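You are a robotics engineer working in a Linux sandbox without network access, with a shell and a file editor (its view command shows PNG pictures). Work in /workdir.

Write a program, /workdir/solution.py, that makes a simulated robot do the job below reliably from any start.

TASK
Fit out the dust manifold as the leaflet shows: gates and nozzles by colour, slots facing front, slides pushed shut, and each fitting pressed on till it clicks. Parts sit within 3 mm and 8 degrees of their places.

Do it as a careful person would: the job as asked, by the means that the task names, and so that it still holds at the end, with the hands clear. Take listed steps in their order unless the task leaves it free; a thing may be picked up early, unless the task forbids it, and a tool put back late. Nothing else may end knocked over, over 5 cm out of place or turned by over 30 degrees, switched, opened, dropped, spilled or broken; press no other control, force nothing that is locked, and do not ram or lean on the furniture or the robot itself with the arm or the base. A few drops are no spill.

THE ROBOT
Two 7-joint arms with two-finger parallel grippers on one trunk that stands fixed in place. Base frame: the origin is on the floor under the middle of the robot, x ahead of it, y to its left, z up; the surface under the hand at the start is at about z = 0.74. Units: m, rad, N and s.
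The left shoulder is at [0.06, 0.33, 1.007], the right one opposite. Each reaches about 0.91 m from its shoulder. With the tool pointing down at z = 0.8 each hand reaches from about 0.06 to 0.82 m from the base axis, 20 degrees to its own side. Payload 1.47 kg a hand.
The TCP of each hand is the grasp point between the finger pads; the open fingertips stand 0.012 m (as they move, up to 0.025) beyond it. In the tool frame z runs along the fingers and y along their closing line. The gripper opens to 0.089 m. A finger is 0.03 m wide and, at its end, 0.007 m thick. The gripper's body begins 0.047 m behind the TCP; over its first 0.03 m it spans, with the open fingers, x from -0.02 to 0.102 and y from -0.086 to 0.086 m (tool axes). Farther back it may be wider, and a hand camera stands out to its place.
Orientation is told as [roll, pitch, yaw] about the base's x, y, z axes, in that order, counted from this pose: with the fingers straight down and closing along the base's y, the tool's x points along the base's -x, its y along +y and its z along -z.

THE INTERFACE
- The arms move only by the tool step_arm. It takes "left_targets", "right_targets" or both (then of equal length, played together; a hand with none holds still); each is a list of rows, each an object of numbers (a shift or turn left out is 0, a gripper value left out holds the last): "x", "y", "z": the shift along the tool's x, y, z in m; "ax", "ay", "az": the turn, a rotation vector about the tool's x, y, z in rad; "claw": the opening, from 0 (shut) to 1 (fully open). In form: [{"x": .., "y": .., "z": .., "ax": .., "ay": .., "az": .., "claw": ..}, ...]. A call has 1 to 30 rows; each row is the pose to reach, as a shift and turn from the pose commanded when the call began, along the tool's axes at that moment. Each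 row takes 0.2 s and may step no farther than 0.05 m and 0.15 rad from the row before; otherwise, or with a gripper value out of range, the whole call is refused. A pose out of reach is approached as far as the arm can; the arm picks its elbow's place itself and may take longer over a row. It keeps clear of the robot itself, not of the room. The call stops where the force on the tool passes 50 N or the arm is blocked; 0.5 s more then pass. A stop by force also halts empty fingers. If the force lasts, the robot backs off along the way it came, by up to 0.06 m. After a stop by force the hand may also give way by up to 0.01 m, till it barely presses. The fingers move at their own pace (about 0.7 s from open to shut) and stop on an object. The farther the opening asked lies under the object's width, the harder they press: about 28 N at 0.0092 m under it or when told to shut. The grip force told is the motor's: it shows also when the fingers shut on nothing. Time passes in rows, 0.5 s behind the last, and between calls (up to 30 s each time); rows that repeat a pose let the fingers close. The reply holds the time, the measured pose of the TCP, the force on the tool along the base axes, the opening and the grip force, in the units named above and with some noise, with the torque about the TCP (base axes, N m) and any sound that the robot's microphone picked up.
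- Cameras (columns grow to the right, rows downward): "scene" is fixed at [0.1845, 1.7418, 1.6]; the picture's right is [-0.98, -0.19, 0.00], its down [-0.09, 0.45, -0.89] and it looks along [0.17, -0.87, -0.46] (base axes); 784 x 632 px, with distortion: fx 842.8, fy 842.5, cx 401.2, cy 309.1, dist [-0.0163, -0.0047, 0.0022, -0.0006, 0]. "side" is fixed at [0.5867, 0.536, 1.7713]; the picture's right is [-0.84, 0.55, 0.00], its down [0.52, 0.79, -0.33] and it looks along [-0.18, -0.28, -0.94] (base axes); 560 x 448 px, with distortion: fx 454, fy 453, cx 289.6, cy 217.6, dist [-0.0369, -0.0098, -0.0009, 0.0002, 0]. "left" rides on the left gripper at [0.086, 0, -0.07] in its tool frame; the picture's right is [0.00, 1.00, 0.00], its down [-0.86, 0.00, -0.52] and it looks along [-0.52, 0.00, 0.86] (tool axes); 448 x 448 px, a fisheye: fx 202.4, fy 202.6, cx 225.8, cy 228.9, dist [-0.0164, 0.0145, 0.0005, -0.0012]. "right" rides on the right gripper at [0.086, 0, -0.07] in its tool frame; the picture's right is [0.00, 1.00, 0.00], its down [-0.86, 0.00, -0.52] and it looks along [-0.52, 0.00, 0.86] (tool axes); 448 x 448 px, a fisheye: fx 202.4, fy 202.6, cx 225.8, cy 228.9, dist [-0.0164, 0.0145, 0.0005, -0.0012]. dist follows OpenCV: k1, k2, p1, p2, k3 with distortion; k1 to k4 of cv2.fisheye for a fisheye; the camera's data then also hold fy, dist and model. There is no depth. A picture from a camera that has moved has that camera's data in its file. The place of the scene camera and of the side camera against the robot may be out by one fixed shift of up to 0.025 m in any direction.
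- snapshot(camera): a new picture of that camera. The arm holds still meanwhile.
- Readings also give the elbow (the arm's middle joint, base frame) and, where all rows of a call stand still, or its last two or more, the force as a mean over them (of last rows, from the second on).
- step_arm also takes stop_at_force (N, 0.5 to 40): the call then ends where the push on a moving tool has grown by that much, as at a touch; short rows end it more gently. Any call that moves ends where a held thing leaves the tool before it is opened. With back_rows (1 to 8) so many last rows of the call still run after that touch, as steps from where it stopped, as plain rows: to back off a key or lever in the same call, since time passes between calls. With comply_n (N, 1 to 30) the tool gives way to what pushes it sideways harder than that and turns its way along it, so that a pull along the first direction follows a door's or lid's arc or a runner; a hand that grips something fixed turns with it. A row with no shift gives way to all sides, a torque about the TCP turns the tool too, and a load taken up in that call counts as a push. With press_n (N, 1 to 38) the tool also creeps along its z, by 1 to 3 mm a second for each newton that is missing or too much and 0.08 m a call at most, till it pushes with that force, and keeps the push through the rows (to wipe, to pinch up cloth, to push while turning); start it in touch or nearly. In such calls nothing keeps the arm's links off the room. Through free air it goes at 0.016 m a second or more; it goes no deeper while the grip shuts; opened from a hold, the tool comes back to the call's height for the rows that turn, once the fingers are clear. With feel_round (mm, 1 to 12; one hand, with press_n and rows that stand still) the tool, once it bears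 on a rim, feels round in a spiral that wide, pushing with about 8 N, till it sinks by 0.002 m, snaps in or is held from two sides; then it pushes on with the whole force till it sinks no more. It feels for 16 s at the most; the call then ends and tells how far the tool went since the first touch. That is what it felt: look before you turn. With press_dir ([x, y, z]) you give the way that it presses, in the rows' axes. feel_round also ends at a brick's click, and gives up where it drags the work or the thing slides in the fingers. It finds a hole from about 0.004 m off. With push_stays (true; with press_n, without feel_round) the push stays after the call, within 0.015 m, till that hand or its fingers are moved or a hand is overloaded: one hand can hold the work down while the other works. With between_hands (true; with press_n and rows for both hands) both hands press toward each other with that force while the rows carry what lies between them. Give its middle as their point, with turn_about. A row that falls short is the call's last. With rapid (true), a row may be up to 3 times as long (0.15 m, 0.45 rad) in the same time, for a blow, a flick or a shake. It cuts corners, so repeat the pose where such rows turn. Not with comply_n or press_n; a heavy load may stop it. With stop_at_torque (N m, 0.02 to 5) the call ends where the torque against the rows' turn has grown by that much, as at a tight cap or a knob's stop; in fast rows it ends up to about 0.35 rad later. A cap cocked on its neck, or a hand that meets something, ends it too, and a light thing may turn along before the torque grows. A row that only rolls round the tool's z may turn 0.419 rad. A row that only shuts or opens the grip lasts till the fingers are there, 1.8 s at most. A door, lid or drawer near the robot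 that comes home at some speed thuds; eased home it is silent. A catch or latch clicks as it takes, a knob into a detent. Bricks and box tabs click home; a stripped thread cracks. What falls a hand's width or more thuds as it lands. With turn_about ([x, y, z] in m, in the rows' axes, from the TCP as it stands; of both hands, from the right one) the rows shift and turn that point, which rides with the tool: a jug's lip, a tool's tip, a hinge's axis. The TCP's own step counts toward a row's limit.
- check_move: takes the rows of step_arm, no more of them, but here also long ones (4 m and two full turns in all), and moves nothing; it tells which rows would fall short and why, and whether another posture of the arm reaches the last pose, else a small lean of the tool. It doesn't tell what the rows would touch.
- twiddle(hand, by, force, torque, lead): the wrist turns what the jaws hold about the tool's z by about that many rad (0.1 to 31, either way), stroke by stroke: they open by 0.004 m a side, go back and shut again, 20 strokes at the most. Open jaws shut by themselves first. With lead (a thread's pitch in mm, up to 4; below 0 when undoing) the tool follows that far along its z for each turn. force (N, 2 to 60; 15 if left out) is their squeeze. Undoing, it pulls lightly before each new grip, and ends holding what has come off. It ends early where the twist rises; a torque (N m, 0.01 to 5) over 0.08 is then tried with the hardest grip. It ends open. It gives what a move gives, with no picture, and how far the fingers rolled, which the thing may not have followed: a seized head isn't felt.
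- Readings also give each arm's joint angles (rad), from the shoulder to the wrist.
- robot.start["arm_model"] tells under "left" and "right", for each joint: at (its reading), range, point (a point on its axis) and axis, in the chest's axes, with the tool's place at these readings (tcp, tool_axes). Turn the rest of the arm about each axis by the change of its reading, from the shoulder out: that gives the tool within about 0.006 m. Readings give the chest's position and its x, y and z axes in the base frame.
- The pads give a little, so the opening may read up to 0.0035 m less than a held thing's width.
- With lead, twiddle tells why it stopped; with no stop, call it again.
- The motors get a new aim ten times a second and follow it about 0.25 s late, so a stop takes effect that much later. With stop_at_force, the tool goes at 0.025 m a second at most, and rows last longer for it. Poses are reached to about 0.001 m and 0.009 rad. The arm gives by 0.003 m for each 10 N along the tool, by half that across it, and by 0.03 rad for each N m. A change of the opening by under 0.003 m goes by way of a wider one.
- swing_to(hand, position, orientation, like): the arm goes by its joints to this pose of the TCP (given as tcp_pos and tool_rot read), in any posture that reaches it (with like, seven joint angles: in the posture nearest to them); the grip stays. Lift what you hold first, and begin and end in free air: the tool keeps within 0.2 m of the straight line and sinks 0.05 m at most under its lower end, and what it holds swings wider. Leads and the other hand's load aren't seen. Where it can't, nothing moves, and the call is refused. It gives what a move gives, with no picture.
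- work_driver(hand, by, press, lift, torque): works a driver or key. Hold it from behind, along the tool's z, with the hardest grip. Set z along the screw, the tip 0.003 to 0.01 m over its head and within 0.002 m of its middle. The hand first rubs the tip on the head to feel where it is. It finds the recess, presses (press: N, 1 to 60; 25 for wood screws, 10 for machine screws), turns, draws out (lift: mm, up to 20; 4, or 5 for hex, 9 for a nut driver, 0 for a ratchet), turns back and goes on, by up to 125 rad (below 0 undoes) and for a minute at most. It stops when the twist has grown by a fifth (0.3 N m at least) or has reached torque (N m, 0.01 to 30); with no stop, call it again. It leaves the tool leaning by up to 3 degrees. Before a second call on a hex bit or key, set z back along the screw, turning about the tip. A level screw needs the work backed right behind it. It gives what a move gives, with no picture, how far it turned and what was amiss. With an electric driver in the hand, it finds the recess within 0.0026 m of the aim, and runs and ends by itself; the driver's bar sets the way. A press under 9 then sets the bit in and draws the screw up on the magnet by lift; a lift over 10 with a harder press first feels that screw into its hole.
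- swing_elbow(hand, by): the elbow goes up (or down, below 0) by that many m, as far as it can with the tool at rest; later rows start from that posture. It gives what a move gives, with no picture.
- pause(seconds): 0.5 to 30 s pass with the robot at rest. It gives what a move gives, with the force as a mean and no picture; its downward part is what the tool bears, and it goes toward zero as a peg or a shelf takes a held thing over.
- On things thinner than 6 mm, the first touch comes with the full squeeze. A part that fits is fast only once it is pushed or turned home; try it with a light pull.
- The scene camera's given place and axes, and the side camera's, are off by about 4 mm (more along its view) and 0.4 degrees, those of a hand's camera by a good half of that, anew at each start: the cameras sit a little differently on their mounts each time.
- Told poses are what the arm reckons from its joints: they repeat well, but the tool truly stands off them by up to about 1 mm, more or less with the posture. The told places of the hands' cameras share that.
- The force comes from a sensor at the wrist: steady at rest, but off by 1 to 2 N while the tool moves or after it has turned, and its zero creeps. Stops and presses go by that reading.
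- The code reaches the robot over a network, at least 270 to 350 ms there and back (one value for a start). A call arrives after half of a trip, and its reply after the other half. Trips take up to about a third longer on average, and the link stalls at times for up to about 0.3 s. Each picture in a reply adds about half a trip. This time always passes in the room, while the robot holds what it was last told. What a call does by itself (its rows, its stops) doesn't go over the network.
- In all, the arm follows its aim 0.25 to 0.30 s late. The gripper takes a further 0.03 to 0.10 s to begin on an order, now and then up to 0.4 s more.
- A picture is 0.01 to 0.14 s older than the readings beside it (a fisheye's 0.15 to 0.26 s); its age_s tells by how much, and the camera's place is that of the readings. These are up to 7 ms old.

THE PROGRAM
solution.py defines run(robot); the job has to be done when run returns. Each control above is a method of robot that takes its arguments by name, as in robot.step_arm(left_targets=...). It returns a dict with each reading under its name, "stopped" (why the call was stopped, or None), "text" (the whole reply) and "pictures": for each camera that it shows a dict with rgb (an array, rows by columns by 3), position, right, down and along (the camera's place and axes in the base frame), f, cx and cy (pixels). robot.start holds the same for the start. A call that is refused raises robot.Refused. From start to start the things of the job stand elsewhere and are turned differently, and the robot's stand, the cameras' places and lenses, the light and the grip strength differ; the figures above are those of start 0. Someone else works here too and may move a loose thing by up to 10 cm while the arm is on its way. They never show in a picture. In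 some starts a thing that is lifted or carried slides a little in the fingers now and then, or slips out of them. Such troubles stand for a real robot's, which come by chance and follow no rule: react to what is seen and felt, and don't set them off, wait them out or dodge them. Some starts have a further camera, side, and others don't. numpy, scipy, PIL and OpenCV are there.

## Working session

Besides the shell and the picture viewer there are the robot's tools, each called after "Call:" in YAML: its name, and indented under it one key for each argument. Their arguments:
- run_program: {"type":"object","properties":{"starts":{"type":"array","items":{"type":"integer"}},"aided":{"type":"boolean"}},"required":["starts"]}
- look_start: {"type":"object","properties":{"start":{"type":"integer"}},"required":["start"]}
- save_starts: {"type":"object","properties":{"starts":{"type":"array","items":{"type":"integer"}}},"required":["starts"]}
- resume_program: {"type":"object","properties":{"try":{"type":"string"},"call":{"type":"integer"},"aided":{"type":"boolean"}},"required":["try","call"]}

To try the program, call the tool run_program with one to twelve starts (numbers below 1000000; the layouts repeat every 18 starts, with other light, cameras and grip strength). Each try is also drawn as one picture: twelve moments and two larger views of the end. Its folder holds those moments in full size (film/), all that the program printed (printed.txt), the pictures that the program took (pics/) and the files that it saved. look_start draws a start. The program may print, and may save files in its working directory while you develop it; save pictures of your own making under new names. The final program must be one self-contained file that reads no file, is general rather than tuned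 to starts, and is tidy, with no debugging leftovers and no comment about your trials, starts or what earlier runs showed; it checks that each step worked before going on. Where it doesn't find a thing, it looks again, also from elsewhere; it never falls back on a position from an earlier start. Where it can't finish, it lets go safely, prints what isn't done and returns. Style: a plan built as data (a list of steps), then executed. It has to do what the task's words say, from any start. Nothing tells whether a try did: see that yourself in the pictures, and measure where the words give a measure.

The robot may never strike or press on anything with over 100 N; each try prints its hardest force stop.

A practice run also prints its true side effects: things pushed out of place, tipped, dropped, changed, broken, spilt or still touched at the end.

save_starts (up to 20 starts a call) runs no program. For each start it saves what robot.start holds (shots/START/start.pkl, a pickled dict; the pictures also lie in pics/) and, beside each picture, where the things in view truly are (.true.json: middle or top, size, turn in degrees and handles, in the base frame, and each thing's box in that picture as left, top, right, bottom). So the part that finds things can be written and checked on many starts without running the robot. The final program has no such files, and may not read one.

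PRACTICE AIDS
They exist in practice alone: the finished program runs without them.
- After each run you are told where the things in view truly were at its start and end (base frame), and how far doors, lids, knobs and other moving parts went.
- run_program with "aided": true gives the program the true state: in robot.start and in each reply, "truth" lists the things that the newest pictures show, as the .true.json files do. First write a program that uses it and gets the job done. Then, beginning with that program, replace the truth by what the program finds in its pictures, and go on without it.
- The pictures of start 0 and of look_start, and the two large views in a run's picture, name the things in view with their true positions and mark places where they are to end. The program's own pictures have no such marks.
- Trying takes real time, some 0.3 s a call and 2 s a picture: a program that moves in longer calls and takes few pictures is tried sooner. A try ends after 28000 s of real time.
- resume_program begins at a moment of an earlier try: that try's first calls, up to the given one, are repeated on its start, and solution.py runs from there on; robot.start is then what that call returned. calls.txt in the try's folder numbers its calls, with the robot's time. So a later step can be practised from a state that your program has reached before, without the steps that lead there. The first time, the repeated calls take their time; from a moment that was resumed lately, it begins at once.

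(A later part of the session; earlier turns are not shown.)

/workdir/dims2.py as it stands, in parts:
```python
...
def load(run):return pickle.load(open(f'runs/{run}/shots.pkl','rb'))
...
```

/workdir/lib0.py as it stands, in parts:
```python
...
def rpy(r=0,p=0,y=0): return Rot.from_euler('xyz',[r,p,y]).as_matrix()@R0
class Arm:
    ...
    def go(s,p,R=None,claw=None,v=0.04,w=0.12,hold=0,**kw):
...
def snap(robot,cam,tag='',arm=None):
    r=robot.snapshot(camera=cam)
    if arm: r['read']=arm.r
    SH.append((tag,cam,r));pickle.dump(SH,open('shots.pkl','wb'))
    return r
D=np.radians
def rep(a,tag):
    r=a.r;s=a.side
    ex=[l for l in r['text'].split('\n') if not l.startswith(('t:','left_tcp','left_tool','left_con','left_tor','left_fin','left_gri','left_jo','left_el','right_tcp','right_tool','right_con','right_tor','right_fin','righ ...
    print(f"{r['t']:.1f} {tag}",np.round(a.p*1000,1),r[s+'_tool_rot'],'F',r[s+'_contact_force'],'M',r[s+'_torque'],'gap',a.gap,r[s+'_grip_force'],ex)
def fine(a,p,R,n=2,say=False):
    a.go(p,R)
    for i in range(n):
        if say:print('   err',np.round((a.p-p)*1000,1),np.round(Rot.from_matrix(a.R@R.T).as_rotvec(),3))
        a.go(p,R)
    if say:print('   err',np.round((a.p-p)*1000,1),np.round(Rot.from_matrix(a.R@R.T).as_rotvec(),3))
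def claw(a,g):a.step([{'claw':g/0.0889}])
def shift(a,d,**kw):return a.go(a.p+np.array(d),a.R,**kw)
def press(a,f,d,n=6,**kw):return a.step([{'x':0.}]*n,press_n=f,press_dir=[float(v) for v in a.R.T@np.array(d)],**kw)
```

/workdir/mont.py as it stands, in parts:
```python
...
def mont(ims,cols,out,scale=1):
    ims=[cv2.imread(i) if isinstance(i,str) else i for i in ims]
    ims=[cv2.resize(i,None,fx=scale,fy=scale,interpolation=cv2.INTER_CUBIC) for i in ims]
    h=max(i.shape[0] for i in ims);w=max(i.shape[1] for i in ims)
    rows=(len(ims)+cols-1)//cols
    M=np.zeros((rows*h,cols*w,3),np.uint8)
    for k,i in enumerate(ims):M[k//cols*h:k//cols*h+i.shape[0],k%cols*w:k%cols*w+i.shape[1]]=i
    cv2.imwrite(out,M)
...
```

Call:
run_program:
  starts: [1]
  aided: true

```text
start 1: the program ran to its end; ended at 205 s after 125 calls; force stops 0; side effects: none; picture: runs/004_start1/film.png
truly, at the start (base frame, m): gate slide middle [0.341, 0.246, 0.751], turned -59.0 degrees; gate slide middle [0.482, 0.256, 0.751], turned -117.0 degrees; gate slide middle [0.357, 0.143, 0.751], turned -113.0 degrees; blast gate middle [0.496, 0.381, 0.765], turned -14.0 degrees; hose nozzle middle [0.363, -0.153, 0.769], turned -68.0 degrees; blast gate middle [0.337, 0.516, 0.765], turned -108.0 degrees; hose nozzle middle [0.346, 0.04, 0.767], turned -116.0 degrees; blast gate middle [0.415, 0.38, 0.765], turned 0.0 degrees; hose nozzle middle [0.449, -0.093, 0.765], turned 143.0 degrees; pipe end cap middle [0.478, 0.503, 0.773], turned 13.0 degrees; vacuum hose cuff middle [0.524, -0.206, 0.773], turned 28.0 degrees; pipe rest middle [0.524, -0.206, 0.746], turned -76.0 degrees; pipe rest middle [0.478, 0.503, 0.746], turned -97.0 degrees; leaflet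 middle [0.786, 0.217, 0.873], turned -94.0 degrees
truly, at the end (base frame, m): gate slide middle [0.485, 0.143, 0.751], turned -87.0 degrees; gate slide middle [0.482, 0.256, 0.751], turned -117.0 degrees; gate slide middle [0.357, 0.143, 0.751], turned -113.0 degrees; blast gate middle [0.492, 0.389, 0.765], turned -14.0 degrees; hose nozzle middle [0.363, -0.153, 0.769], turned -68.0 degrees; blast gate middle [0.54, 0.14, 0.839], turned -90.0 degrees; hose nozzle middle [0.54, 0.14, 0.873], turned -116.0 degrees; blast gate middle [0.415, 0.38, 0.765], turned 0.0 degrees; hose nozzle middle [0.449, -0.093, 0.765], turned 143.0 degrees; pipe end cap middle [0.54, 0.304, 0.782], turned 179.0 degrees; vacuum hose cuff middle [0.54, -0.036, 0.782], turned 0.0 degrees; pipe rest middle [0.524, -0.206, 0.746], turned -76.0 degrees; pipe rest middle [0.478, 0.503, 0.746], turned -97.0 degrees; leaflet middle [0.786, 0.217, 0.873], turned -94.0 degrees
62] F [0.9, 20.0, -2.3] M [-0.06, -0.01, -0.37] gap 0.0536 27.4 ['left_mean force: [1.23, 18.63, -2.38]', 'right_mean force: [0.07, 0.0, 0.16]']
157.2 press26 [539.7 311.  792.8] [-0.002, -0.187, -1.557] F [0.7, 25.8, -2.0] M [0.11, 0.04, -0.39] gap 0.0536 28.3 ['left_mean force: [0.82, 24.73, -2.23]', 'right_mean force: [0.12, 0.07, 0.23]']
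159.3 open [539.7 311.  792.7] [-0.002, -0.188, -1.558] F [-0.3, 0.0, 0.0] M [0.01, -0.03, 0.01] gap 0.0705 0.1 ['left_mean force: [0.05, 0.15, -0.12]', 'right_mean force: [0.11, 0.1, 0.09]']
   err [0.7 0.4 0.5] [ 0.007 -0.001 -0.001]
   err [-0.4  0.1  0.3] [ 0.007 -0.001 -0.001]
   err [-0.4  0.  -0.5] [-0.005  0.003  0.007]
176.7 grip [ 524.4 -209.2  783.7] [0.004, -0.196, 1.82] F [0.2, 0.2, 0.2] M [-0.01, 0.02, 0.0] gap 0.0536 27.4 ['left_mean force: [0.3, 0.05, -0.09]', 'right_mean force: [0.18, 0.19, 0.17]']
   err [0.1 0.9 0.8] [0.003 0.003 0.002]
   err [ 0.2  0.8 -0.5] [0.003 0.003 0.002]
   err [-0.5 -0.4  0.6] [-0.005  0.    -0.007]
   err [ 0.4 -0.2 -1. ] [-0.001 -0.009  0.001]
STOP stopped in row 23 (right hand): the force on the tool changed by as much as was asked; the commanded pose now lies on the row's line, as far along as the tool got
192.5 touch [539.7 -39.  792.8] [-0.007, -0.195, 1.576] F [-0.2, 1.1, 0.7] M [-0.16, 0.05, 0.07] gap 0.0536 27.9 ['heard: snap', "stopped in row 23 (right hand): the force on the tool changed by as much as was asked; the commanded pose now lies on the row's line, as far along as the tool got"]
194.5 press8 [539.7 -39.  792.9] [-0.007, -0.196, 1.578] F [-5.1, -9.0, 4.2] M [0.01, -0.05, 0.31] gap 0.0536 27.8 ['left_mean force: [0.18, -0.3, 0.09]', 'right_mean force: [-4.08, -7.49, 3.78]']
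196.6 press14 [539.7 -38.9 792.9] [-0.007, -0.194, 1.576] F [-6.3, -14.5, 5.5] M [0.02, -0.07, 0.41] gap 0.0536 27.7 ['left_mean force: [0.44, -0.3, 0.13]', 'right_mean force: [-6.17, -13.16, 5.29]']
198.6 press20 [539.7 -38.8 792.9] [-0.005, -0.188, 1.573] F [-10.0, -19.9, 8.1] M [-0.05, -0.09, 0.41] gap 0.0533 27.6 ['left_mean force: [0.45, -0.13, 0.03]', 'right_mean force: [-9.49, -19.12, 7.62]']
200.7 press26 [539.8 -38.5 792.8] [0.0, -0.182, 1.569] F [-13.3, -26.4, 10.3] M [-0.24, -0.08, 0.47] gap 0.0533 27.6 ['left_mean force: [0.33, -0.08, 0.13]', 'right_mean force: [-12.13, -24.96, 9.67]']
202.7 open [539.7 -38.5 792.8] [0.0, -0.182, 1.569] F [0.0, 0.0, -0.1] M [0.0, -0.02, 0.0] gap 0.0697 0.1 ['left_mean force: [0.26, -0.11, -0.11]', 'right_mean force: [-0.12, -0.06, -0.04]']
```

```bash
cd /workdir; head -c 9000 runs/004_start1/printed.txt
```

```text
   err [0.7 0.3 0.4] [ 0.003  0.004 -0.006]
   err [-0.7 -0.1  0.7] [-0.004  0.     0.004]
   err [ 0.4  0.1 -0.3] [-0.003 -0.001  0.002]
14.3 grip [337.3 515.7 774. ] [-0.002, 0.007, 2.822] F [-1.0, -0.3, 0.7] M [0.03, -0.22, 0.04] gap 0.0559 28.0 ['left_mean force: [-0.94, -0.15, 0.94]', 'right_mean force: [-0.14, 0.11, 0.09]']
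16.3 lift [337.5 515.6 893.2] [-0.002, 0.009, 2.822] F [-0.6, -0.3, 0.2] M [0.06, -0.17, 0.05] gap 0.0559 27.6 []
   err [ 0.8  1.1 -0.9] [ 0.003 -0.001  0.004]
   err [-1.1 -1.1  0.4] [ 0.003 -0.001  0.002]
   err [0.8 1.1 0.2] [-0.002  0.007 -0.006]
   err [-0.1 -0.2 -0.1] [ 0.003 -0.002  0.004]
24.4 above [539.4 138.8 871.9] [-0.003, 0.002, -3.138] F [-1.0, -0.1, 0.2] M [0.03, -0.23, 0.05] gap 0.0559 27.8 []
STOP stopped in row 18 (left hand): the force on the tool changed by as much as was asked; the commanded pose now lies on the row's line, as far along as the tool got
29.2 touch [540.  139.4 850.6] [0.0, 0.002, -3.138] F [2.0, -0.1, -2.7] M [-0.08, -0.01, -0.01] gap 0.0559 28.2 ['heard: snap', "stopped in row 18 (left hand): the force on the tool changed by as much as was asked; the commanded pose now lies on the row's line, as far along as the tool got"]
dict_keys(['stopped', 'text', 't', 'left_tcp_pos', 'left_tool_rot', 'left_contact_force', 'left_torque', 'left_finger_gap', 'left_grip_force', 'left_joint angles', 'left_elbow', 'right_tcp_pos', 'right_tool_rot', 'right_contact_force', 'right_torque', 'right_finger_gap', 'right_grip_force', 'right_joint angles', 'right_elbow', "left joints allow a turn about the tool's z of", 'chest position', 'chest axes', 'heard', 'stopped in row 18 (left hand)', 'truth', 'pictures'])
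31.2 press8 [540.  139.4 850.6] [0.0, 0.002, -3.138] F [-3.1, 4.0, 6.6] M [-0.05, 0.14, -0.05] gap 0.0559 27.6 ['left_mean force: [-3.4, 4.1, 7.22]', 'right_mean force: [0.03, 0.09, -0.08]']
33.3 press14 [540.  139.4 850.6] [0.0, 0.002, -3.14] F [-6.8, 5.7, 13.6] M [-0.03, 0.22, -0.06] gap 0.0559 28.0 ['left_mean force: [-6.37, 5.59, 12.95]', 'right_mean force: [0.05, 0.09, -0.04]']
35.3 press20 [540.  139.4 850.5] [-0.001, 0.003, -3.138] F [-9.3, 7.0, 19.2] M [0.02, 0.32, -0.05] gap 0.0559 28.0 ['left_mean force: [-9.31, 6.88, 18.89]', 'right_mean force: [0.0, 0.15, -0.01]']
37.3 press26 [540.1 139.3 850.3] [-0.005, 0.009, -3.138] F [-11.9, 7.0, 25.6] M [0.17, 0.27, 0.0] gap 0.0559 27.8 ['left_mean force: [-11.76, 7.25, 24.55]', 'right_mean force: [-0.02, 0.06, -0.02]']
39.3 press32 [542.6 139.4 844.1] [-0.002, 0.019, -3.138] F [-9.6, 8.4, 28.0] M [0.14, 0.09, -0.03] gap 0.0556 27.4 ['left_mean force: [-10.85, 7.67, 27.05]', 'right_mean force: [-0.18, 0.04, 0.04]']
40.6 still [542.6 139.4 844. ] [-0.002, 0.019, -3.138] F [-9.3, 8.3, 28.0] M [0.15, 0.12, -0.03] gap 0.0556 27.6 ['left_mean force: [-9.37, 8.19, 27.98]', 'right_mean force: [-0.18, 0.1, 0.12]']
42.3 pull [542.6 139.4 844. ] [-0.002, 0.019, -3.138] F [-8.1, 7.2, 23.6] M [0.16, 0.02, -0.01] gap 0.0556 28.3 []
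43.3 back [542.6 139.4 843.7] [0.0, 0.019, -3.138] F [-9.0, 6.8, 27.7] M [0.15, 0.11, 0.0] gap 0.0556 27.5 []
45.0 open [542.6 139.5 843.8] [-0.002, 0.021, -3.138] F [0.3, 0.2, 0.0] M [-0.03, 0.04, 0.0] gap 0.0723 0.1 ['left_mean force: [0.22, 0.29, 0.04]', 'right_mean force: [-0.26, -0.07, 0.08]']
   err [-1.2 -0.1 -0.7] [0.002 0.003 0.009]
   err [ 1.3 -0.1  0.7] [ 0.001  0.003 -0.   ]
   err [-0.8  0.2 -0.4] [ 0.005 -0.005 -0.   ]
59.3 grip [310.6 228.2 771.2] [0.002, -0.007, 0.532] F [0.8, -0.3, -0.1] M [0.03, 0.17, -0.04] gap 0.0439 28.0 ['left_mean force: [0.85, -0.24, -0.21]', 'right_mean force: [-0.07, 0.01, 0.02]']
61.2 lift [309.9 228.8 870.7] [0.001, -0.005, 0.531] F [0.9, 0.0, -0.7] M [-0.01, 0.21, -0.03] gap 0.0439 27.8 []
   err [ 1.2 -0.8  0.2] [-0.002 -0.005 -0.002]
STOP stopped in row 1 (left hand): the held thing left the tool; the commanded pose is now the measured one
   err [0.6 0.  0.4] [-0.002 -0.005 -0.002]
   err [ 0.5 -0.1  0.3] [-0.002 -0.005 -0.002]
   err [ 0.1 -0.5 -0.8] [ 0.003  0.007 -0.002]
72.3 touch [473.7 139.1 868.9] [0.003, 0.007, -0.002] F [0.1, -0.3, 0.0] M [0.04, 0.02, 0.0] gap 0.0 20.2 []
STOP stopped in row 18 (left hand): the force on the tool changed by as much as was asked; the commanded pose now lies on the row's line, as far along as the tool got
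77.1 touch [496.  139.1 868.7] [0.003, 0.007, -0.002] F [-0.2, 0.1, -0.2] M [-0.02, 0.02, 0.0] gap 0.0 19.6 ["stopped in row 18 (left hand): the force on the tool changed by as much as was asked; the commanded pose now lies on the row's line, as far along as the tool got"]
79.6 press6 [496.2 139.1 869.1] [0.005, 0.014, -0.002] F [-5.6, 1.1, 2.1] M [0.02, 0.14, 0.02] gap 0.0 21.7 ['left_mean force: [-5.84, 1.18, 2.2]', 'right_mean force: [-0.05, -0.02, 0.11]']
81.7 press12 [496.4 139.1 869.1] [0.005, 0.021, -0.003] F [-11.8, 1.9, 5.2] M [0.02, 0.25, 0.02] gap 0.0 21.6 ['left_mean force: [-11.31, 1.76, 4.86]', 'right_mean force: [-0.04, -0.09, 0.17]']
   err [-0.5  0.3  0.3] [-0.     0.002  0.002]
   err [-0.4 -0.6  0.1] [0.    0.    0.002]
   err [ 0.6 -0.1  0.3] [0.    0.    0.002]
97.1 grip [346.6  40.  767.2] [0.0, 0.0, 0.002] F [-0.3, -0.2, 0.3] M [0.02, -0.03, 0.0] gap 0.0476 27.8 ['left_mean force: [-0.43, -0.15, -0.17]', 'right_mean force: [-0.27, -0.2, 0.24]']
   err [ 0.9 -0.1  0.3] [ 0.007 -0.002 -0.005]
   err [ 0.1 -0.2  0.9] [-0.003  0.002  0.003]
   err [ 0.  -0.2 -0.7] [-0.003  0.003  0.003]
   err [0.3 0.9 0.3] [-0.    -0.005 -0.005]
STOP stopped in row 13 (right hand): the force on the tool changed by as much as was asked; the commanded pose now lies on the row's line, as far along as the tool got
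108.3 touch [539.8 140.2 883.7] [0.0, -0.005, -0.005] F [0.8, 0.3, 0.7] M [0.03, -0.03, 0.0] gap 0.0476 28.3 ["stopped in row 13 (right hand): the force on the tool changed by as much as was asked; the commanded pose now lies on the row's line, as far along as the tool got"]
110.3 press8 [539.8 140.2 878.4] [0.003, -0.009, -0.005] F [0.8, -0.5, 6.3] M [-0.01, 0.02, 0.01] gap 0.0476 27.7 ['left_mean force: [-0.47, -0.03, -0.07]', 'right_mean force: [1.05, 0.11, 3.86]']
112.4 press14 [539.7 140.4 873.1] [0.002, -0.009, -0.005] F [-1.4, -2.7, 12.2] M [-0.13, 0.16, 0.0] gap 0.0476 27.8 ['left_mean force: [-0.47, -0.08, 0.0]', 'right_mean force: [-0.68, -1.9, 9.91]', 'heard: snap']
114.4 press20 [539.8 140.3 872.7] [0.005, -0.009, -0.003] F [-4.6, -5.6, 18.8] M [-0.35, 0.04, 0.03] gap 0.0476 28.2 ['left_mean force: [-0.44, -0.06, 0.01]', 'right_mean force: [-4.4, -5.36, 18.45]']
116.4 press26 [540.3 139.9 872.3] [0.009, -0.009, -0.002] F [-7.6, -8.5, 25.5] M [-0.32, 0.18, 0.05] gap 0.0476 27.7 ['left_mean force: [-0.49, -0.05, -0.02]', 'right_mean force: [-7.18, -8.05, 24.38]']
118.5 open [540.2 139.8 872.3] [0.009, -0.009, -0.002] F [0.1, 0.2, -0.1] M [-0.02, 0.02, -0.01] gap 0.0663 0.1 ['left_mean force: [-0.6, 0.03, 0.09]', 'right_mean force: [0.2, 0.12, 0.23]']
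   err [ 0.5 -0.4  0.6] [ 0.001 -0.001 -0.002]
   err [ 0.5 -0.4  0.3] [ 0.003 -0.002 -0.003]
   err [ 0.1  0.8 -0.8] [-0.     0.007  0.005]
137.0 grip [479.2 509.7 783.4] [-0.005, -0.202, -1.681] F [-0.6, 0.3, 0.1] M [-0.06, -0.15, 0.04] gap 0.0533 27.7 ['left_mean force: [-0.67, 0.21, 0.14]', 'right_mean force: [0.06, -0.15, 0.09]']
   err [-0.1  0.7 -0.6] [ 0.001  0.002 -0.001]
   err [-0.3 -0.6  0.4] [ 0.003  0.002 -0.001]
   err [ 0.8  0.3 -0.9] [-0.006 -0.002  0.   ]
   err [ 0.  -0.4  0.3] [ 0.003 -0.    -0.   ]
STOP stopped in row 12 (left hand): the force on the tool changed by as much as was asked; the commanded pose now lies on the row's line, as far along as the tool got
149.0 touch [539.7 324.6 792.7] [0.0, -0.199, -1.571] F [1.4, -1.0, -0.5] M [0.08, -0.03, 0.02] gap 0.0533 27.3 ["stopped in row 12 (left hand): the force on the tool changed by as much as was asked; the commanded pose now lies on the row's line, as far along as the tool got"]
151.1 press8 [539.7 312.1 792.9] [0.0, -0.194, -1.564] F [2.8, 7.6, -2.6] M [0.09, -0.02, -0.01] gap 0.0533 27.5 ['left_mean force: [2.49, 2.69, -2.36]', 'right_mean force: [0.19, 0.03, 0.05]']
153.1 press14 [539.7 311.2 792.7] [-0.002, -0.194, -1.562] F [2.7, 14.1, -3.0] M [0.04, 0.0, -0.11] gap 0.0533 27.8 ['left_mean force: [2.29, 12.17, -2.64]', 'right_mean force: [0.02, -0.03, 0.06]', 'heard: snap']
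155.1 press20 [539.7 311.2 792.7] [-0.002, -0.192, -1.562] F [0.9, 20.0, -2.3] M [-0.06, -0.01, -0.37] gap 0.0536 27.4 ['left_mean force: [1.23, 18.63, -2.38]', 'right_mean force: [0.07, 0.0, 0.16]']
157.2 press26 [539.7 311.  792.8] [-0.002, -0.187, -1.557] F [0.7, 25.8, -2.0] M [0.11, 0.04, -0.39] gap 0.0536 28.3 ['left_mean force: [0.82, 24.73, -2.23]', 'right_mean force: [0.12, 0.07, 0.23]']
159.3 open [539.7 311.  792.7] [-0.002, -0.188, -1.558] F [-0.3, 0.0, 0.0] M [0.01, -0.03, 0.01] gap 0.0705 0.1 ['left_mean force: [0.05, 0.15, -0.12]', 'right_mean force: [0.11, 0.1, 0.09]']
   err [0.7 0.4 0.5] [ 0.007 -0.001 -0.001]
   err [-0.4  0.1  0.3] [ 0.007 -0.001 -0.001]
   err [-0.4  0.  -0.5] [-0.005  0.0
```

```bash
cd /workdir; python3 -c "
import pickle;from mont import *
S=pickle.load(open('runs/004_start1/shots.pkl','rb'))
I=[cv2.putText(cv2.resize(r['pictures'][c]['rgb'][400:60:-1,::-1,::-1] if c!='scene' else r['pictures'][c]['rgb'][180:480,150:550,::-1],(448,340)).copy(),str(k),(5,25),0,.8,(255,255,255),2) for k,(t,c,r) in enumerate(S)]
mont([I[k] for k in (1,2,3,4,6,7,8,11,13,14,15,17,18,19,20,22,23,24,25,5)],5,'v/a.png',.88)
"; sed -n 28,48p runs/004_start1/calls.txt | tr '\n' ';'
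```

```text
28 46.2 s step_arm;29 46.5 s snapshot;30 51.8 s step_arm;31 53.3 s step_arm;32 53.6 s snapshot;33 55.0 s step_arm;34 56.2 s step_arm;35 57.4 s step_arm;36 59.3 s step_arm;37 59.6 s snapshot;38 61.2 s step_arm;39 63.0 s step_arm;40 64.0 s step_arm;41 65.1 s step_arm;42 66.1 s step_arm;43 66.4 s snapshot;44 66.9 s snapshot;45 72.3 s step_arm;46 72.6 s snapshot;47 77.1 s step_arm;48 77.4 s snapshot;
```

View /workdir/v/a.png

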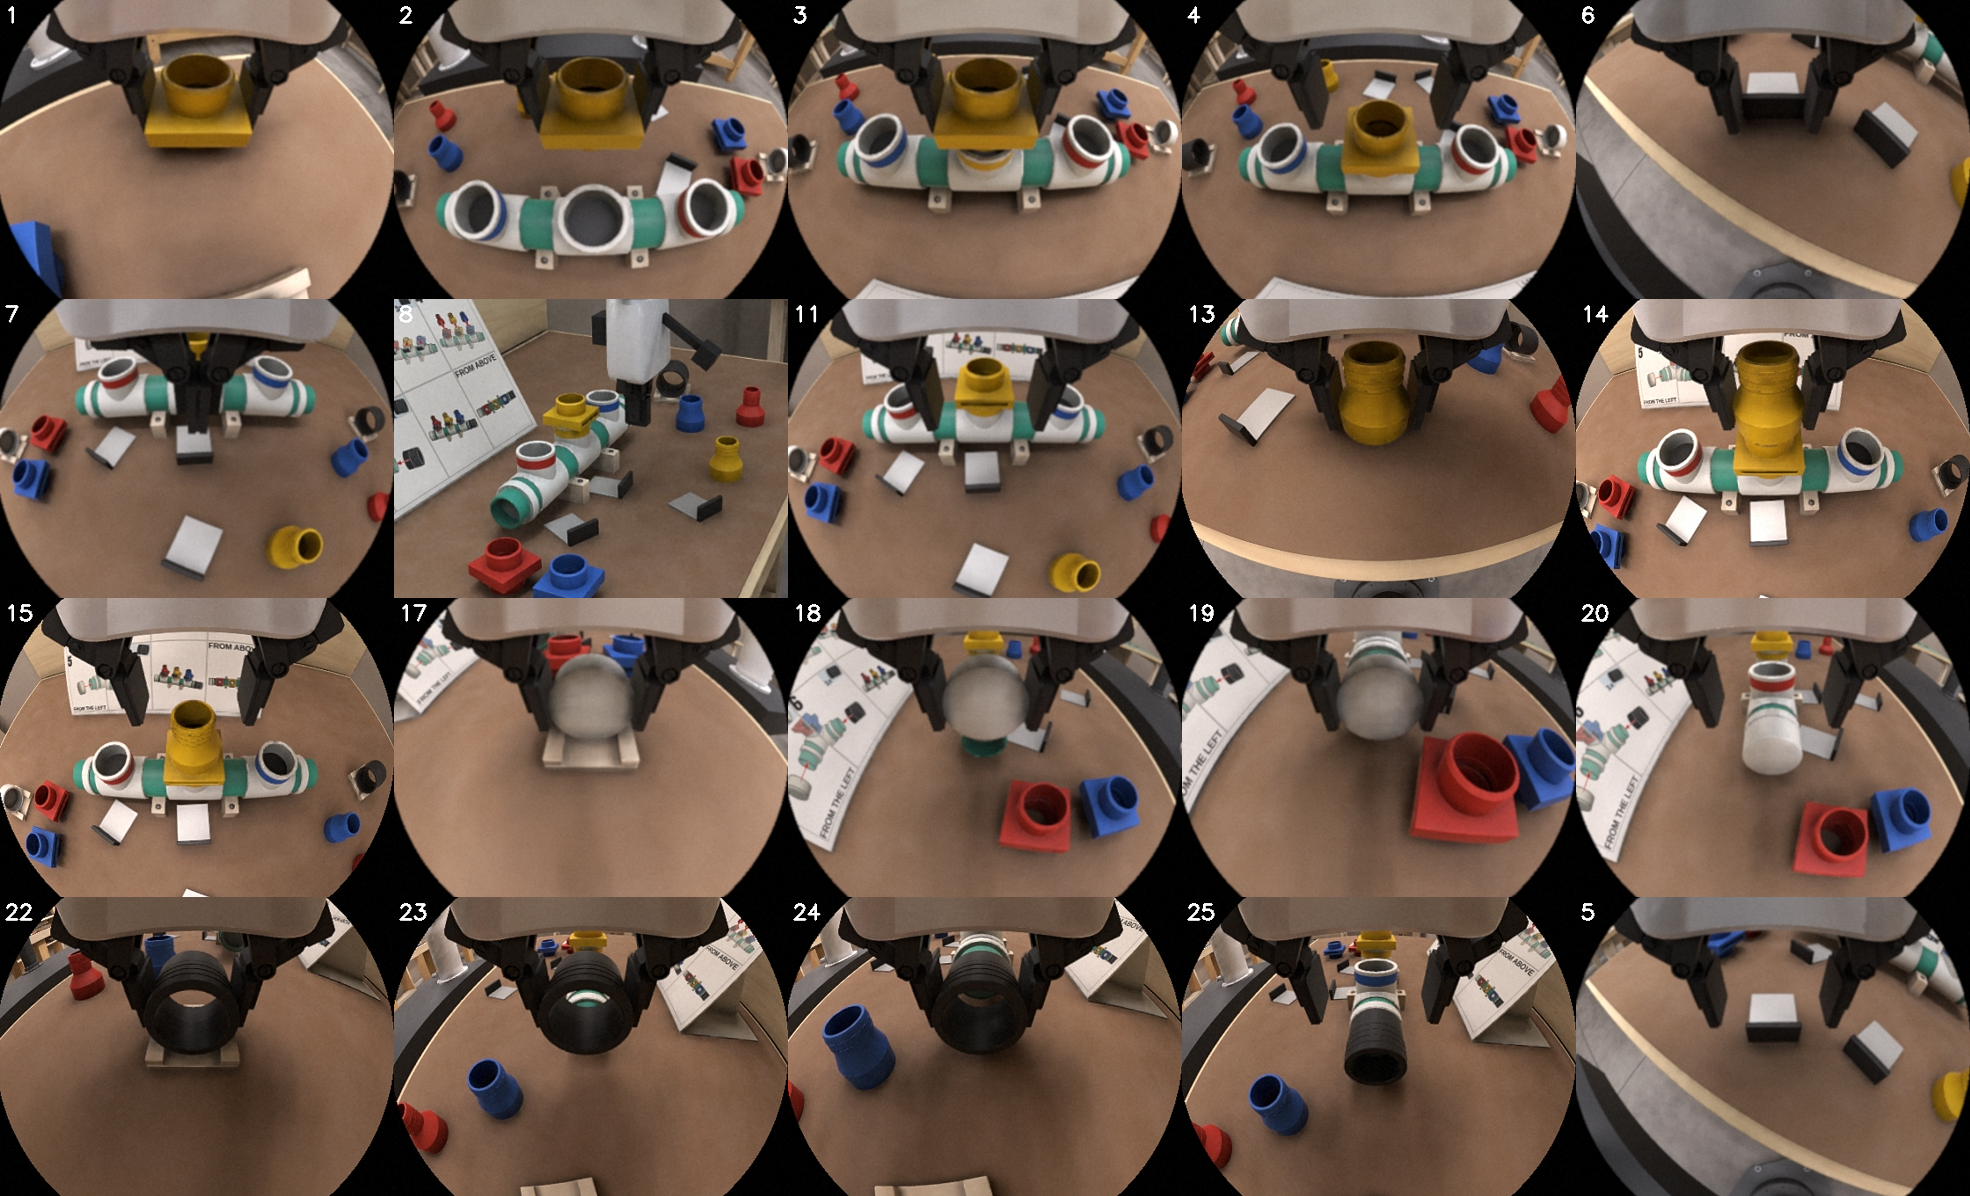

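```bash
cd /workdir; cat lib0.py > solution.py; cat >> solution.py <<'E'
def run(robot):
    L=Arm(robot,'left');Rr=Arm(robot,'right')
    M=np.array([0.540,0.1395,0.74])
    for S,y in ((np.array([0.3405,0.2452,0.74]),30.5),(np.array([0.357,0.1425,0.74]),-23)):
        R=rpy(0,0,D(y));u=np.array([np.cos(D(y)),np.sin(D(y)),0])
        L.go(S+[0,0,.14],R,claw=.75);L.go(S-.030*u+[0,0,.06],R);fine(L,S-.0285*u+[0,0,.026],R,0,say=True)
        claw(L,0);rep(L,'grip');h=L.p[2]-.74;R=rpy(0,0,0)@R.T@L.R
        shift(L,[0,0,.1]);rep(L,'lift')
        P=M+[-.029-.0295-.0285-.006,0,.074+.024+h]
        L.go(P,R);snap(robot,'left','s',L)
        for dz in (3,-3,2,-2,1.3,-1.3,0):
            if L.gap<.03:break
            L.go(P+[0,0,dz/1000],R);rep(L,f'at {dz} {1000*(L.p[2]-P[2]):.1f}')
            r=L.go(P+[.014,0,dz/1000],R,v=.0015,stop_at_force=3);rep(L,'touch')
            shift(L,[P[0]-L.p[0],0,0])
        if L.gap>.03:break
    snap(robot,'left','s',L)
    r=L.go(P+[.044,0,0],R,v=.002,stop_at_force=4);rep(L,'in');snap(robot,'left','s',L)
    claw(L,.058);shift(L,[-.03,0,0]);snap(robot,'left','s',L);claw(L,.016)
    shift(L,[.035,0,0],v=.0015,stop_at_force=4);rep(L,'push')
    for f in (6,10,14):press(L,f,[1,0,0]);rep(L,f'press{f}')
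    shift(L,[-.03,0,0.0]);claw(L,.0889);snap(robot,'left','s',L)
    L.go(M+[0,0,.17],rpy(0,0,1.57));snap(robot,'left','s',L)
    L.go(M+[0.05,0,.17],rpy(0,0,0));snap(robot,'left','s',L)
    L.go([.4,.3,1.0]);t=L.r['t']
    r=robot.swing_to(hand='left',position=[.4,.45,.95],orientation=[0,0,3.0],like=[.6,-.3,-.8,2.,-.3,1.2,0]);print(t,r['text'])
    print(robot.check_move(left_targets=[{'x':0.1},{'x':0.6}]))
    print(robot.check_move(left_targets=[{'x':0.1}]))
E
```

```text
(no output)
```

Call:
resume_program:
  try: "004_start1"
  call: 28
  aided: true

```text
start 1: the program ran to its end; ended at 144 s after 57 calls; force stops 0; side effects: none; picture: runs/005_start1/film.png
truly, at the start (base frame, m): gate slide middle [0.341, 0.246, 0.751], turned -59.0 degrees; gate slide middle [0.482, 0.256, 0.751], turned -117.0 degrees; gate slide middle [0.357, 0.143, 0.751], turned -113.0 degrees; blast gate middle [0.496, 0.381, 0.765], turned -14.0 degrees; hose nozzle middle [0.363, -0.153, 0.769], turned -68.0 degrees; blast gate middle [0.337, 0.516, 0.765], turned -108.0 degrees; hose nozzle middle [0.346, 0.04, 0.767], turned -116.0 degrees; blast gate middle [0.415, 0.38, 0.765], turned 0.0 degrees; hose nozzle middle [0.449, -0.093, 0.765], turned 143.0 degrees; pipe end cap middle [0.478, 0.503, 0.773], turned 13.0 degrees; vacuum hose cuff middle [0.524, -0.206, 0.773], turned 28.0 degrees; pipe rest middle [0.524, -0.206, 0.746], turned -76.0 degrees; pipe rest middle [0.478, 0.503, 0.746], turned -97.0 degrees; leaflet middle [0.786, 0.217, 0.873], turned -94.0 degrees
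truly, at the end (base frame, m): gate slide middle [0.457, 0.133, 0.751], turned -66.0 degrees; gate slide middle [0.482, 0.256, 0.751], turned -117.0 degrees; gate slide middle [0.534, 0.14, 0.848], turned -90.0 degrees; blast gate middle [0.496, 0.381, 0.765], turned -14.0 degrees; hose nozzle middle [0.363, -0.153, 0.769], turned -68.0 degrees; blast gate middle [0.54, 0.14, 0.839], turned -90.0 degrees; hose nozzle middle [0.346, 0.04, 0.767], turned -116.0 degrees; blast gate middle [0.415, 0.38, 0.765], turned 0.0 degrees; hose nozzle middle [0.449, -0.093, 0.765], turned 143.0 degrees; pipe end cap middle [0.478, 0.503, 0.773], turned 13.0 degrees; vacuum hose cuff middle [0.524, -0.206, 0.773], turned 28.0 degrees; pipe rest middle [0.478, 0.503, 0.746], turned -97.0 degrees; pipe rest middle [0.524, -0.206, 0.746], turned -76.0 degrees
.478, 0.503, 0.773], 'size': [0.054, 0.054, 0.028], 'yaw': 13.0, 'tilt': 90, 'foot_top_z': [0.746, 0.8]}, {'name': 'vacuum hose cuff', 'centre': [0.524, -0.206, 0.773], 'size': [0.054, 0.054, 0.052], 'yaw': 28.0, 'tilt': 90, 'foot_top_z': [0.746, 0.8]}, {'name': 'pipe rest', 'centre': [0.478, 0.503, 0.746], 'size': [0.07, 0.06, 0.012], 'yaw': -97.0, 'tilt': 0, 'foot_top_z': [0.74, 0.752]}, {'name': 'pipe rest', 'centre': [0.524, -0.206, 0.746], 'size': [0.07, 0.06, 0.012], 'yaw': -76.0, 'tilt': 0, 'foot_top_z': [0.74, 0.752]}], 'pictures': {}}
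{'stopped': None, 'text': 'every row is in reach', 'every row is in reach': '', 'truth': [{'name': 'gate slide', 'centre': [0.457, 0.133, 0.751], 'size': [0.044, 0.059, 0.022], 'yaw': -66.0, 'tilt': 0, 'foot_top_z': [0.74, 0.762]}, {'name': 'gate slide', 'centre': [0.482, 0.256, 0.751], 'size': [0.044, 0.059, 0.022], 'yaw': -117.0, 'tilt': 0, 'foot_top_z': [0.74, 0.762]}, {'name': 'gate slide', 'centre': [0.534, 0.14, 0.848], 'size': [0.044, 0.059, 0.022], 'yaw': -90.0, 'tilt': 0, 'foot_top_z': [0.837, 0.859]}, {'name': 'blast gate', 'centre': [0.496, 0.381, 0.765], 'size': [0.056, 0.058, 0.05], 'yaw': -14.0, 'tilt': 0, 'foot_top_z': [0.74, 0.79]}, {'name': 'hose nozzle', 'centre': [0.363, -0.153, 0.769], 'size': [0.048, 0.048, 0.058], 'yaw': -68.0, 'tilt': 0, 'foot_top_z': [0.74, 0.798]}, {'name': 'blast gate', 'centre': [0.54, 0.14, 0.839], 'size': [0.056, 0.058, 0.05], 'yaw': -90.0, 'tilt': 0, 'foot_top_z': [0.814, 0.864]}, {'name': 'hose nozzle', 'centre': [0.346, 0.04, 0.767], 'size': [0.048, 0.048, 0.054], 'yaw': -116.0, 'tilt': 0, 'foot_top_z': [0.74, 0.794]}, {'name': 'blast gate', 'centre': [0.415, 0.38, 0.765], 'size': [0.056, 0.058, 0.05], 'yaw': 0.0, 'tilt': 0, 'foot_top_z': [0.74, 0.79]}, {'name': 'hose nozzle', 'centre': [0.449, -0.093, 0.765], 'size': [0.048, 0.048, 0.05], 'yaw': 143.0, 'tilt': 0, 'foot_top_z': [0.74, 0.79]}, {'name': 'pipe end cap', 'centre': [0.478, 0.503, 0.773], 'size': [0.054, 0.054, 0.028], 'yaw': 13.0, 'tilt': 90, 'foot_top_z': [0.746, 0.8]}, {'name': 'vacuum hose cuff', 'centre': [0.524, -0.206, 0.773], 'size': [0.054, 0.054, 0.052], 'yaw': 28.0, 'tilt': 90, 'foot_top_z': [0.746, 0.8]}, {'name': 'pipe rest', 'centre': [0.478, 0.503, 0.746], 'size': [0.07, 0.06, 0.012], 'yaw': -97.0, 'tilt': 0, 'foot_top_z': [0.74, 0.752]}, {'name':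 'pipe rest', 'centre': [0.524, -0.206, 0.746], 'size': [0.07, 0.06, 0.012], 'yaw': -76.0, 'tilt': 0, 'foot_top_z': [0.74, 0.752]}], 'pictures': {}}
```

```bash
cd /workdir; head -c 5500 runs/005*/printed.txt | sed 's/stopped in row \([0-9]*\) (left hand): the force on the tool changed.*got/F\1/' | grep -v ^STOP
```

```text
   err [ 0.4 -0.2  0.4] [ 0.003 -0.001 -0.   ]
55.9 grip [315.8 231.  766. ] [0.002, -0.002, 0.532] F [0.9, 0.0, -0.3] M [-0.02, 0.2, -0.03] gap 0.0439 27.7 ['left_mean force: [1.02, 0.0, -0.3]', 'right_mean force: [-0.01, 0.0, 0.07]']
57.3 lift [315.2 231.2 865.6] [0.002, -0.002, 0.532] F [1.5, -0.1, -0.9] M [0.0, 0.29, -0.03] gap 0.0439 27.5 []
   err [-0.4  0.6  0.6] [ 0.006  0.005 -0.006]
66.3 grip [330.6 154.1 765.6] [0.003, 0.005, -0.408] F [1.4, 0.3, -0.6] M [-0.07, 0.31, -0.05] gap 0.0439 27.7 ['left_mean force: [1.47, 0.33, -0.64]', 'right_mean force: [-0.04, 0.04, 0.04]']
67.7 lift [329.5 154.7 865.4] [0.003, 0.007, -0.409] F [1.1, 0.8, -1.0] M [-0.12, 0.27, -0.07] gap 0.0439 27.6 []
71.1 at 3 3.3 [446.5 140.  866.9] [0.003, 0.001, -0.003] F [1.3, 0.2, -0.4] M [-0.05, 0.29, -0.04] gap 0.0439 28.2 []
73.3 touch [452.4 139.6 866.3] [0.003, 0.001, -0.003] F [-0.5, -0.4, -0.9] M [0.05, -0.01, 0.0] gap 0.0439 27.6 ["F7"]
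75.4 at -3 -2.6 [446.9 139.  861. ] [0.0, 0.01, -0.004] F [-0.1, 0.1, -0.9] M [-0.01, 0.0, 0.0] gap 0.0439 27.6 []
77.6 touch [452.9 139.2 859.9] [0.0, 0.012, -0.002] F [-0.6, 0.2, 0.1] M [-0.04, 0.03, 0.01] gap 0.0439 27.6 ["F7"]
79.7 at 2 2.3 [446.8 139.2 865.9] [0.004, 0.005, -0.002] F [0.3, -0.1, -0.3] M [0.01, 0.06, 0.0] gap 0.0439 28.0 []
81.6 touch [452.4 139.4 865.8] [0.004, 0.005, -0.012] F [-0.6, -0.1, -0.3] M [0.0, 0.01, 0.01] gap 0.0439 27.6 ["F6"]
83.7 at -2 -2.3 [446.8 139.1 861.3] [0.003, 0.005, -0.004] F [0.1, 0.0, -0.3] M [0.0, 0.02, 0.01] gap 0.0439 27.8 []
86.0 touch [454.3 139.8 862.1] [0.003, 0.005, -0.002] F [-0.4, 0.0, 0.1] M [0.01, -0.06, 0.0] gap 0.0439 27.8 ["F7"]
88.2 at 1.3 1.4 [447.  139.3 865. ] [0.004, 0.005, -0.007] F [-0.2, -0.1, 0.0] M [0.01, -0.03, -0.02] gap 0.0439 27.0 []
90.8 touch [456.1 139.9 864.1] [0.0, 0.012, -0.012] F [0.4, -0.6, -2.1] M [-0.06, 0.11, -0.04] gap 0.0439 27.6 ["F9"]
92.9 at -1.3 -1.4 [446.9 139.6 862.2] [0.002, 0.009, -0.009] F [0.0, -0.3, -0.4] M [0.04, 0.0, 0.01] gap 0.0439 27.4 []
95.7 touch [461.3 139.2 862.5] [0.0, 0.002, -0.005] F [-0.2, 0.3, 0.2] M [-0.02, -0.07, 0.01] gap 0.0439 28.5 []
97.8 at 0 0.1 [447.4 140.  863.7] [0.0, 0.004, -0.005] F [-0.2, 0.2, -0.1] M [-0.02, -0.03, 0.0] gap 0.0439 27.6 []
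100.6 touch [461.5 138.9 863.3] [0.007, 0.007, -0.005] F [0.3, 0.1, -0.4] M [-0.02, 0.05, 0.0] gap 0.0439 28.3 []
107.7 in [490.9 139.4 863.4] [0.007, 0.007, -0.005] F [-0.1, -0.3, 0.1] M [0.04, -0.01, 0.0] gap 0.0439 28.2 []
117.8 push [489.8 138.7 863.8] [0.003, 0.005, -0.005] F [-1.2, 0.3, 0.1] M [-0.03, -0.03, 0.01] gap 0.0161 0.2 ["F23"]
119.8 press6 [490.  138.7 863.8] [0.005, 0.009, -0.005] F [-5.8, 1.0, 1.9] M [-0.01, 0.0, 0.06] gap 0.0161 0.2 ['left_mean force: [-5.59, 0.79, 1.8]', 'right_mean force: [-0.22, -0.09, 0.09]']
121.9 press10 [490.2 138.6 863.8] [0.006, 0.013, -0.005] F [-9.6, 0.8, 3.4] M [-0.04, 0.0, 0.07] gap 0.0161 0.1 ['left_mean force: [-9.46, 0.95, 3.4]', 'right_mean force: [-0.23, -0.11, 0.26]']
123.9 press14 [490.2 138.5 863.8] [0.007, 0.014, -0.005] F [-12.8, 1.7, 5.2] M [0.02, 0.03, 0.11] gap 0.0161 0.2 ['left_mean force: [-13.48, 1.75, 5.3]', 'right_mean force: [-0.19, -0.14, 0.32]']
138.2 t: 143.1
left_tcp_pos: [0.4001, 0.4503, 0.9503]
left_tool_rot: [0.002, 0.002, 2.998]
left_contact_force: [-1.3, 0.3, 0.2]
left_torque: [-0.03, -0.28, 0.05]
left_finger_gap: 0.0889
left_grip_force: 0.0
left_joint angles: [0.204, -0.401, -0.501, 2.436, -0.211, 1.07, -0.304]
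left_elbow: [-0.0049, 0.3691, 1.295]
right_tcp_pos: [0.33, -0.3503, 1.05]
right_tool_rot: [0.0, -0.004, -0.597]
right_con
```

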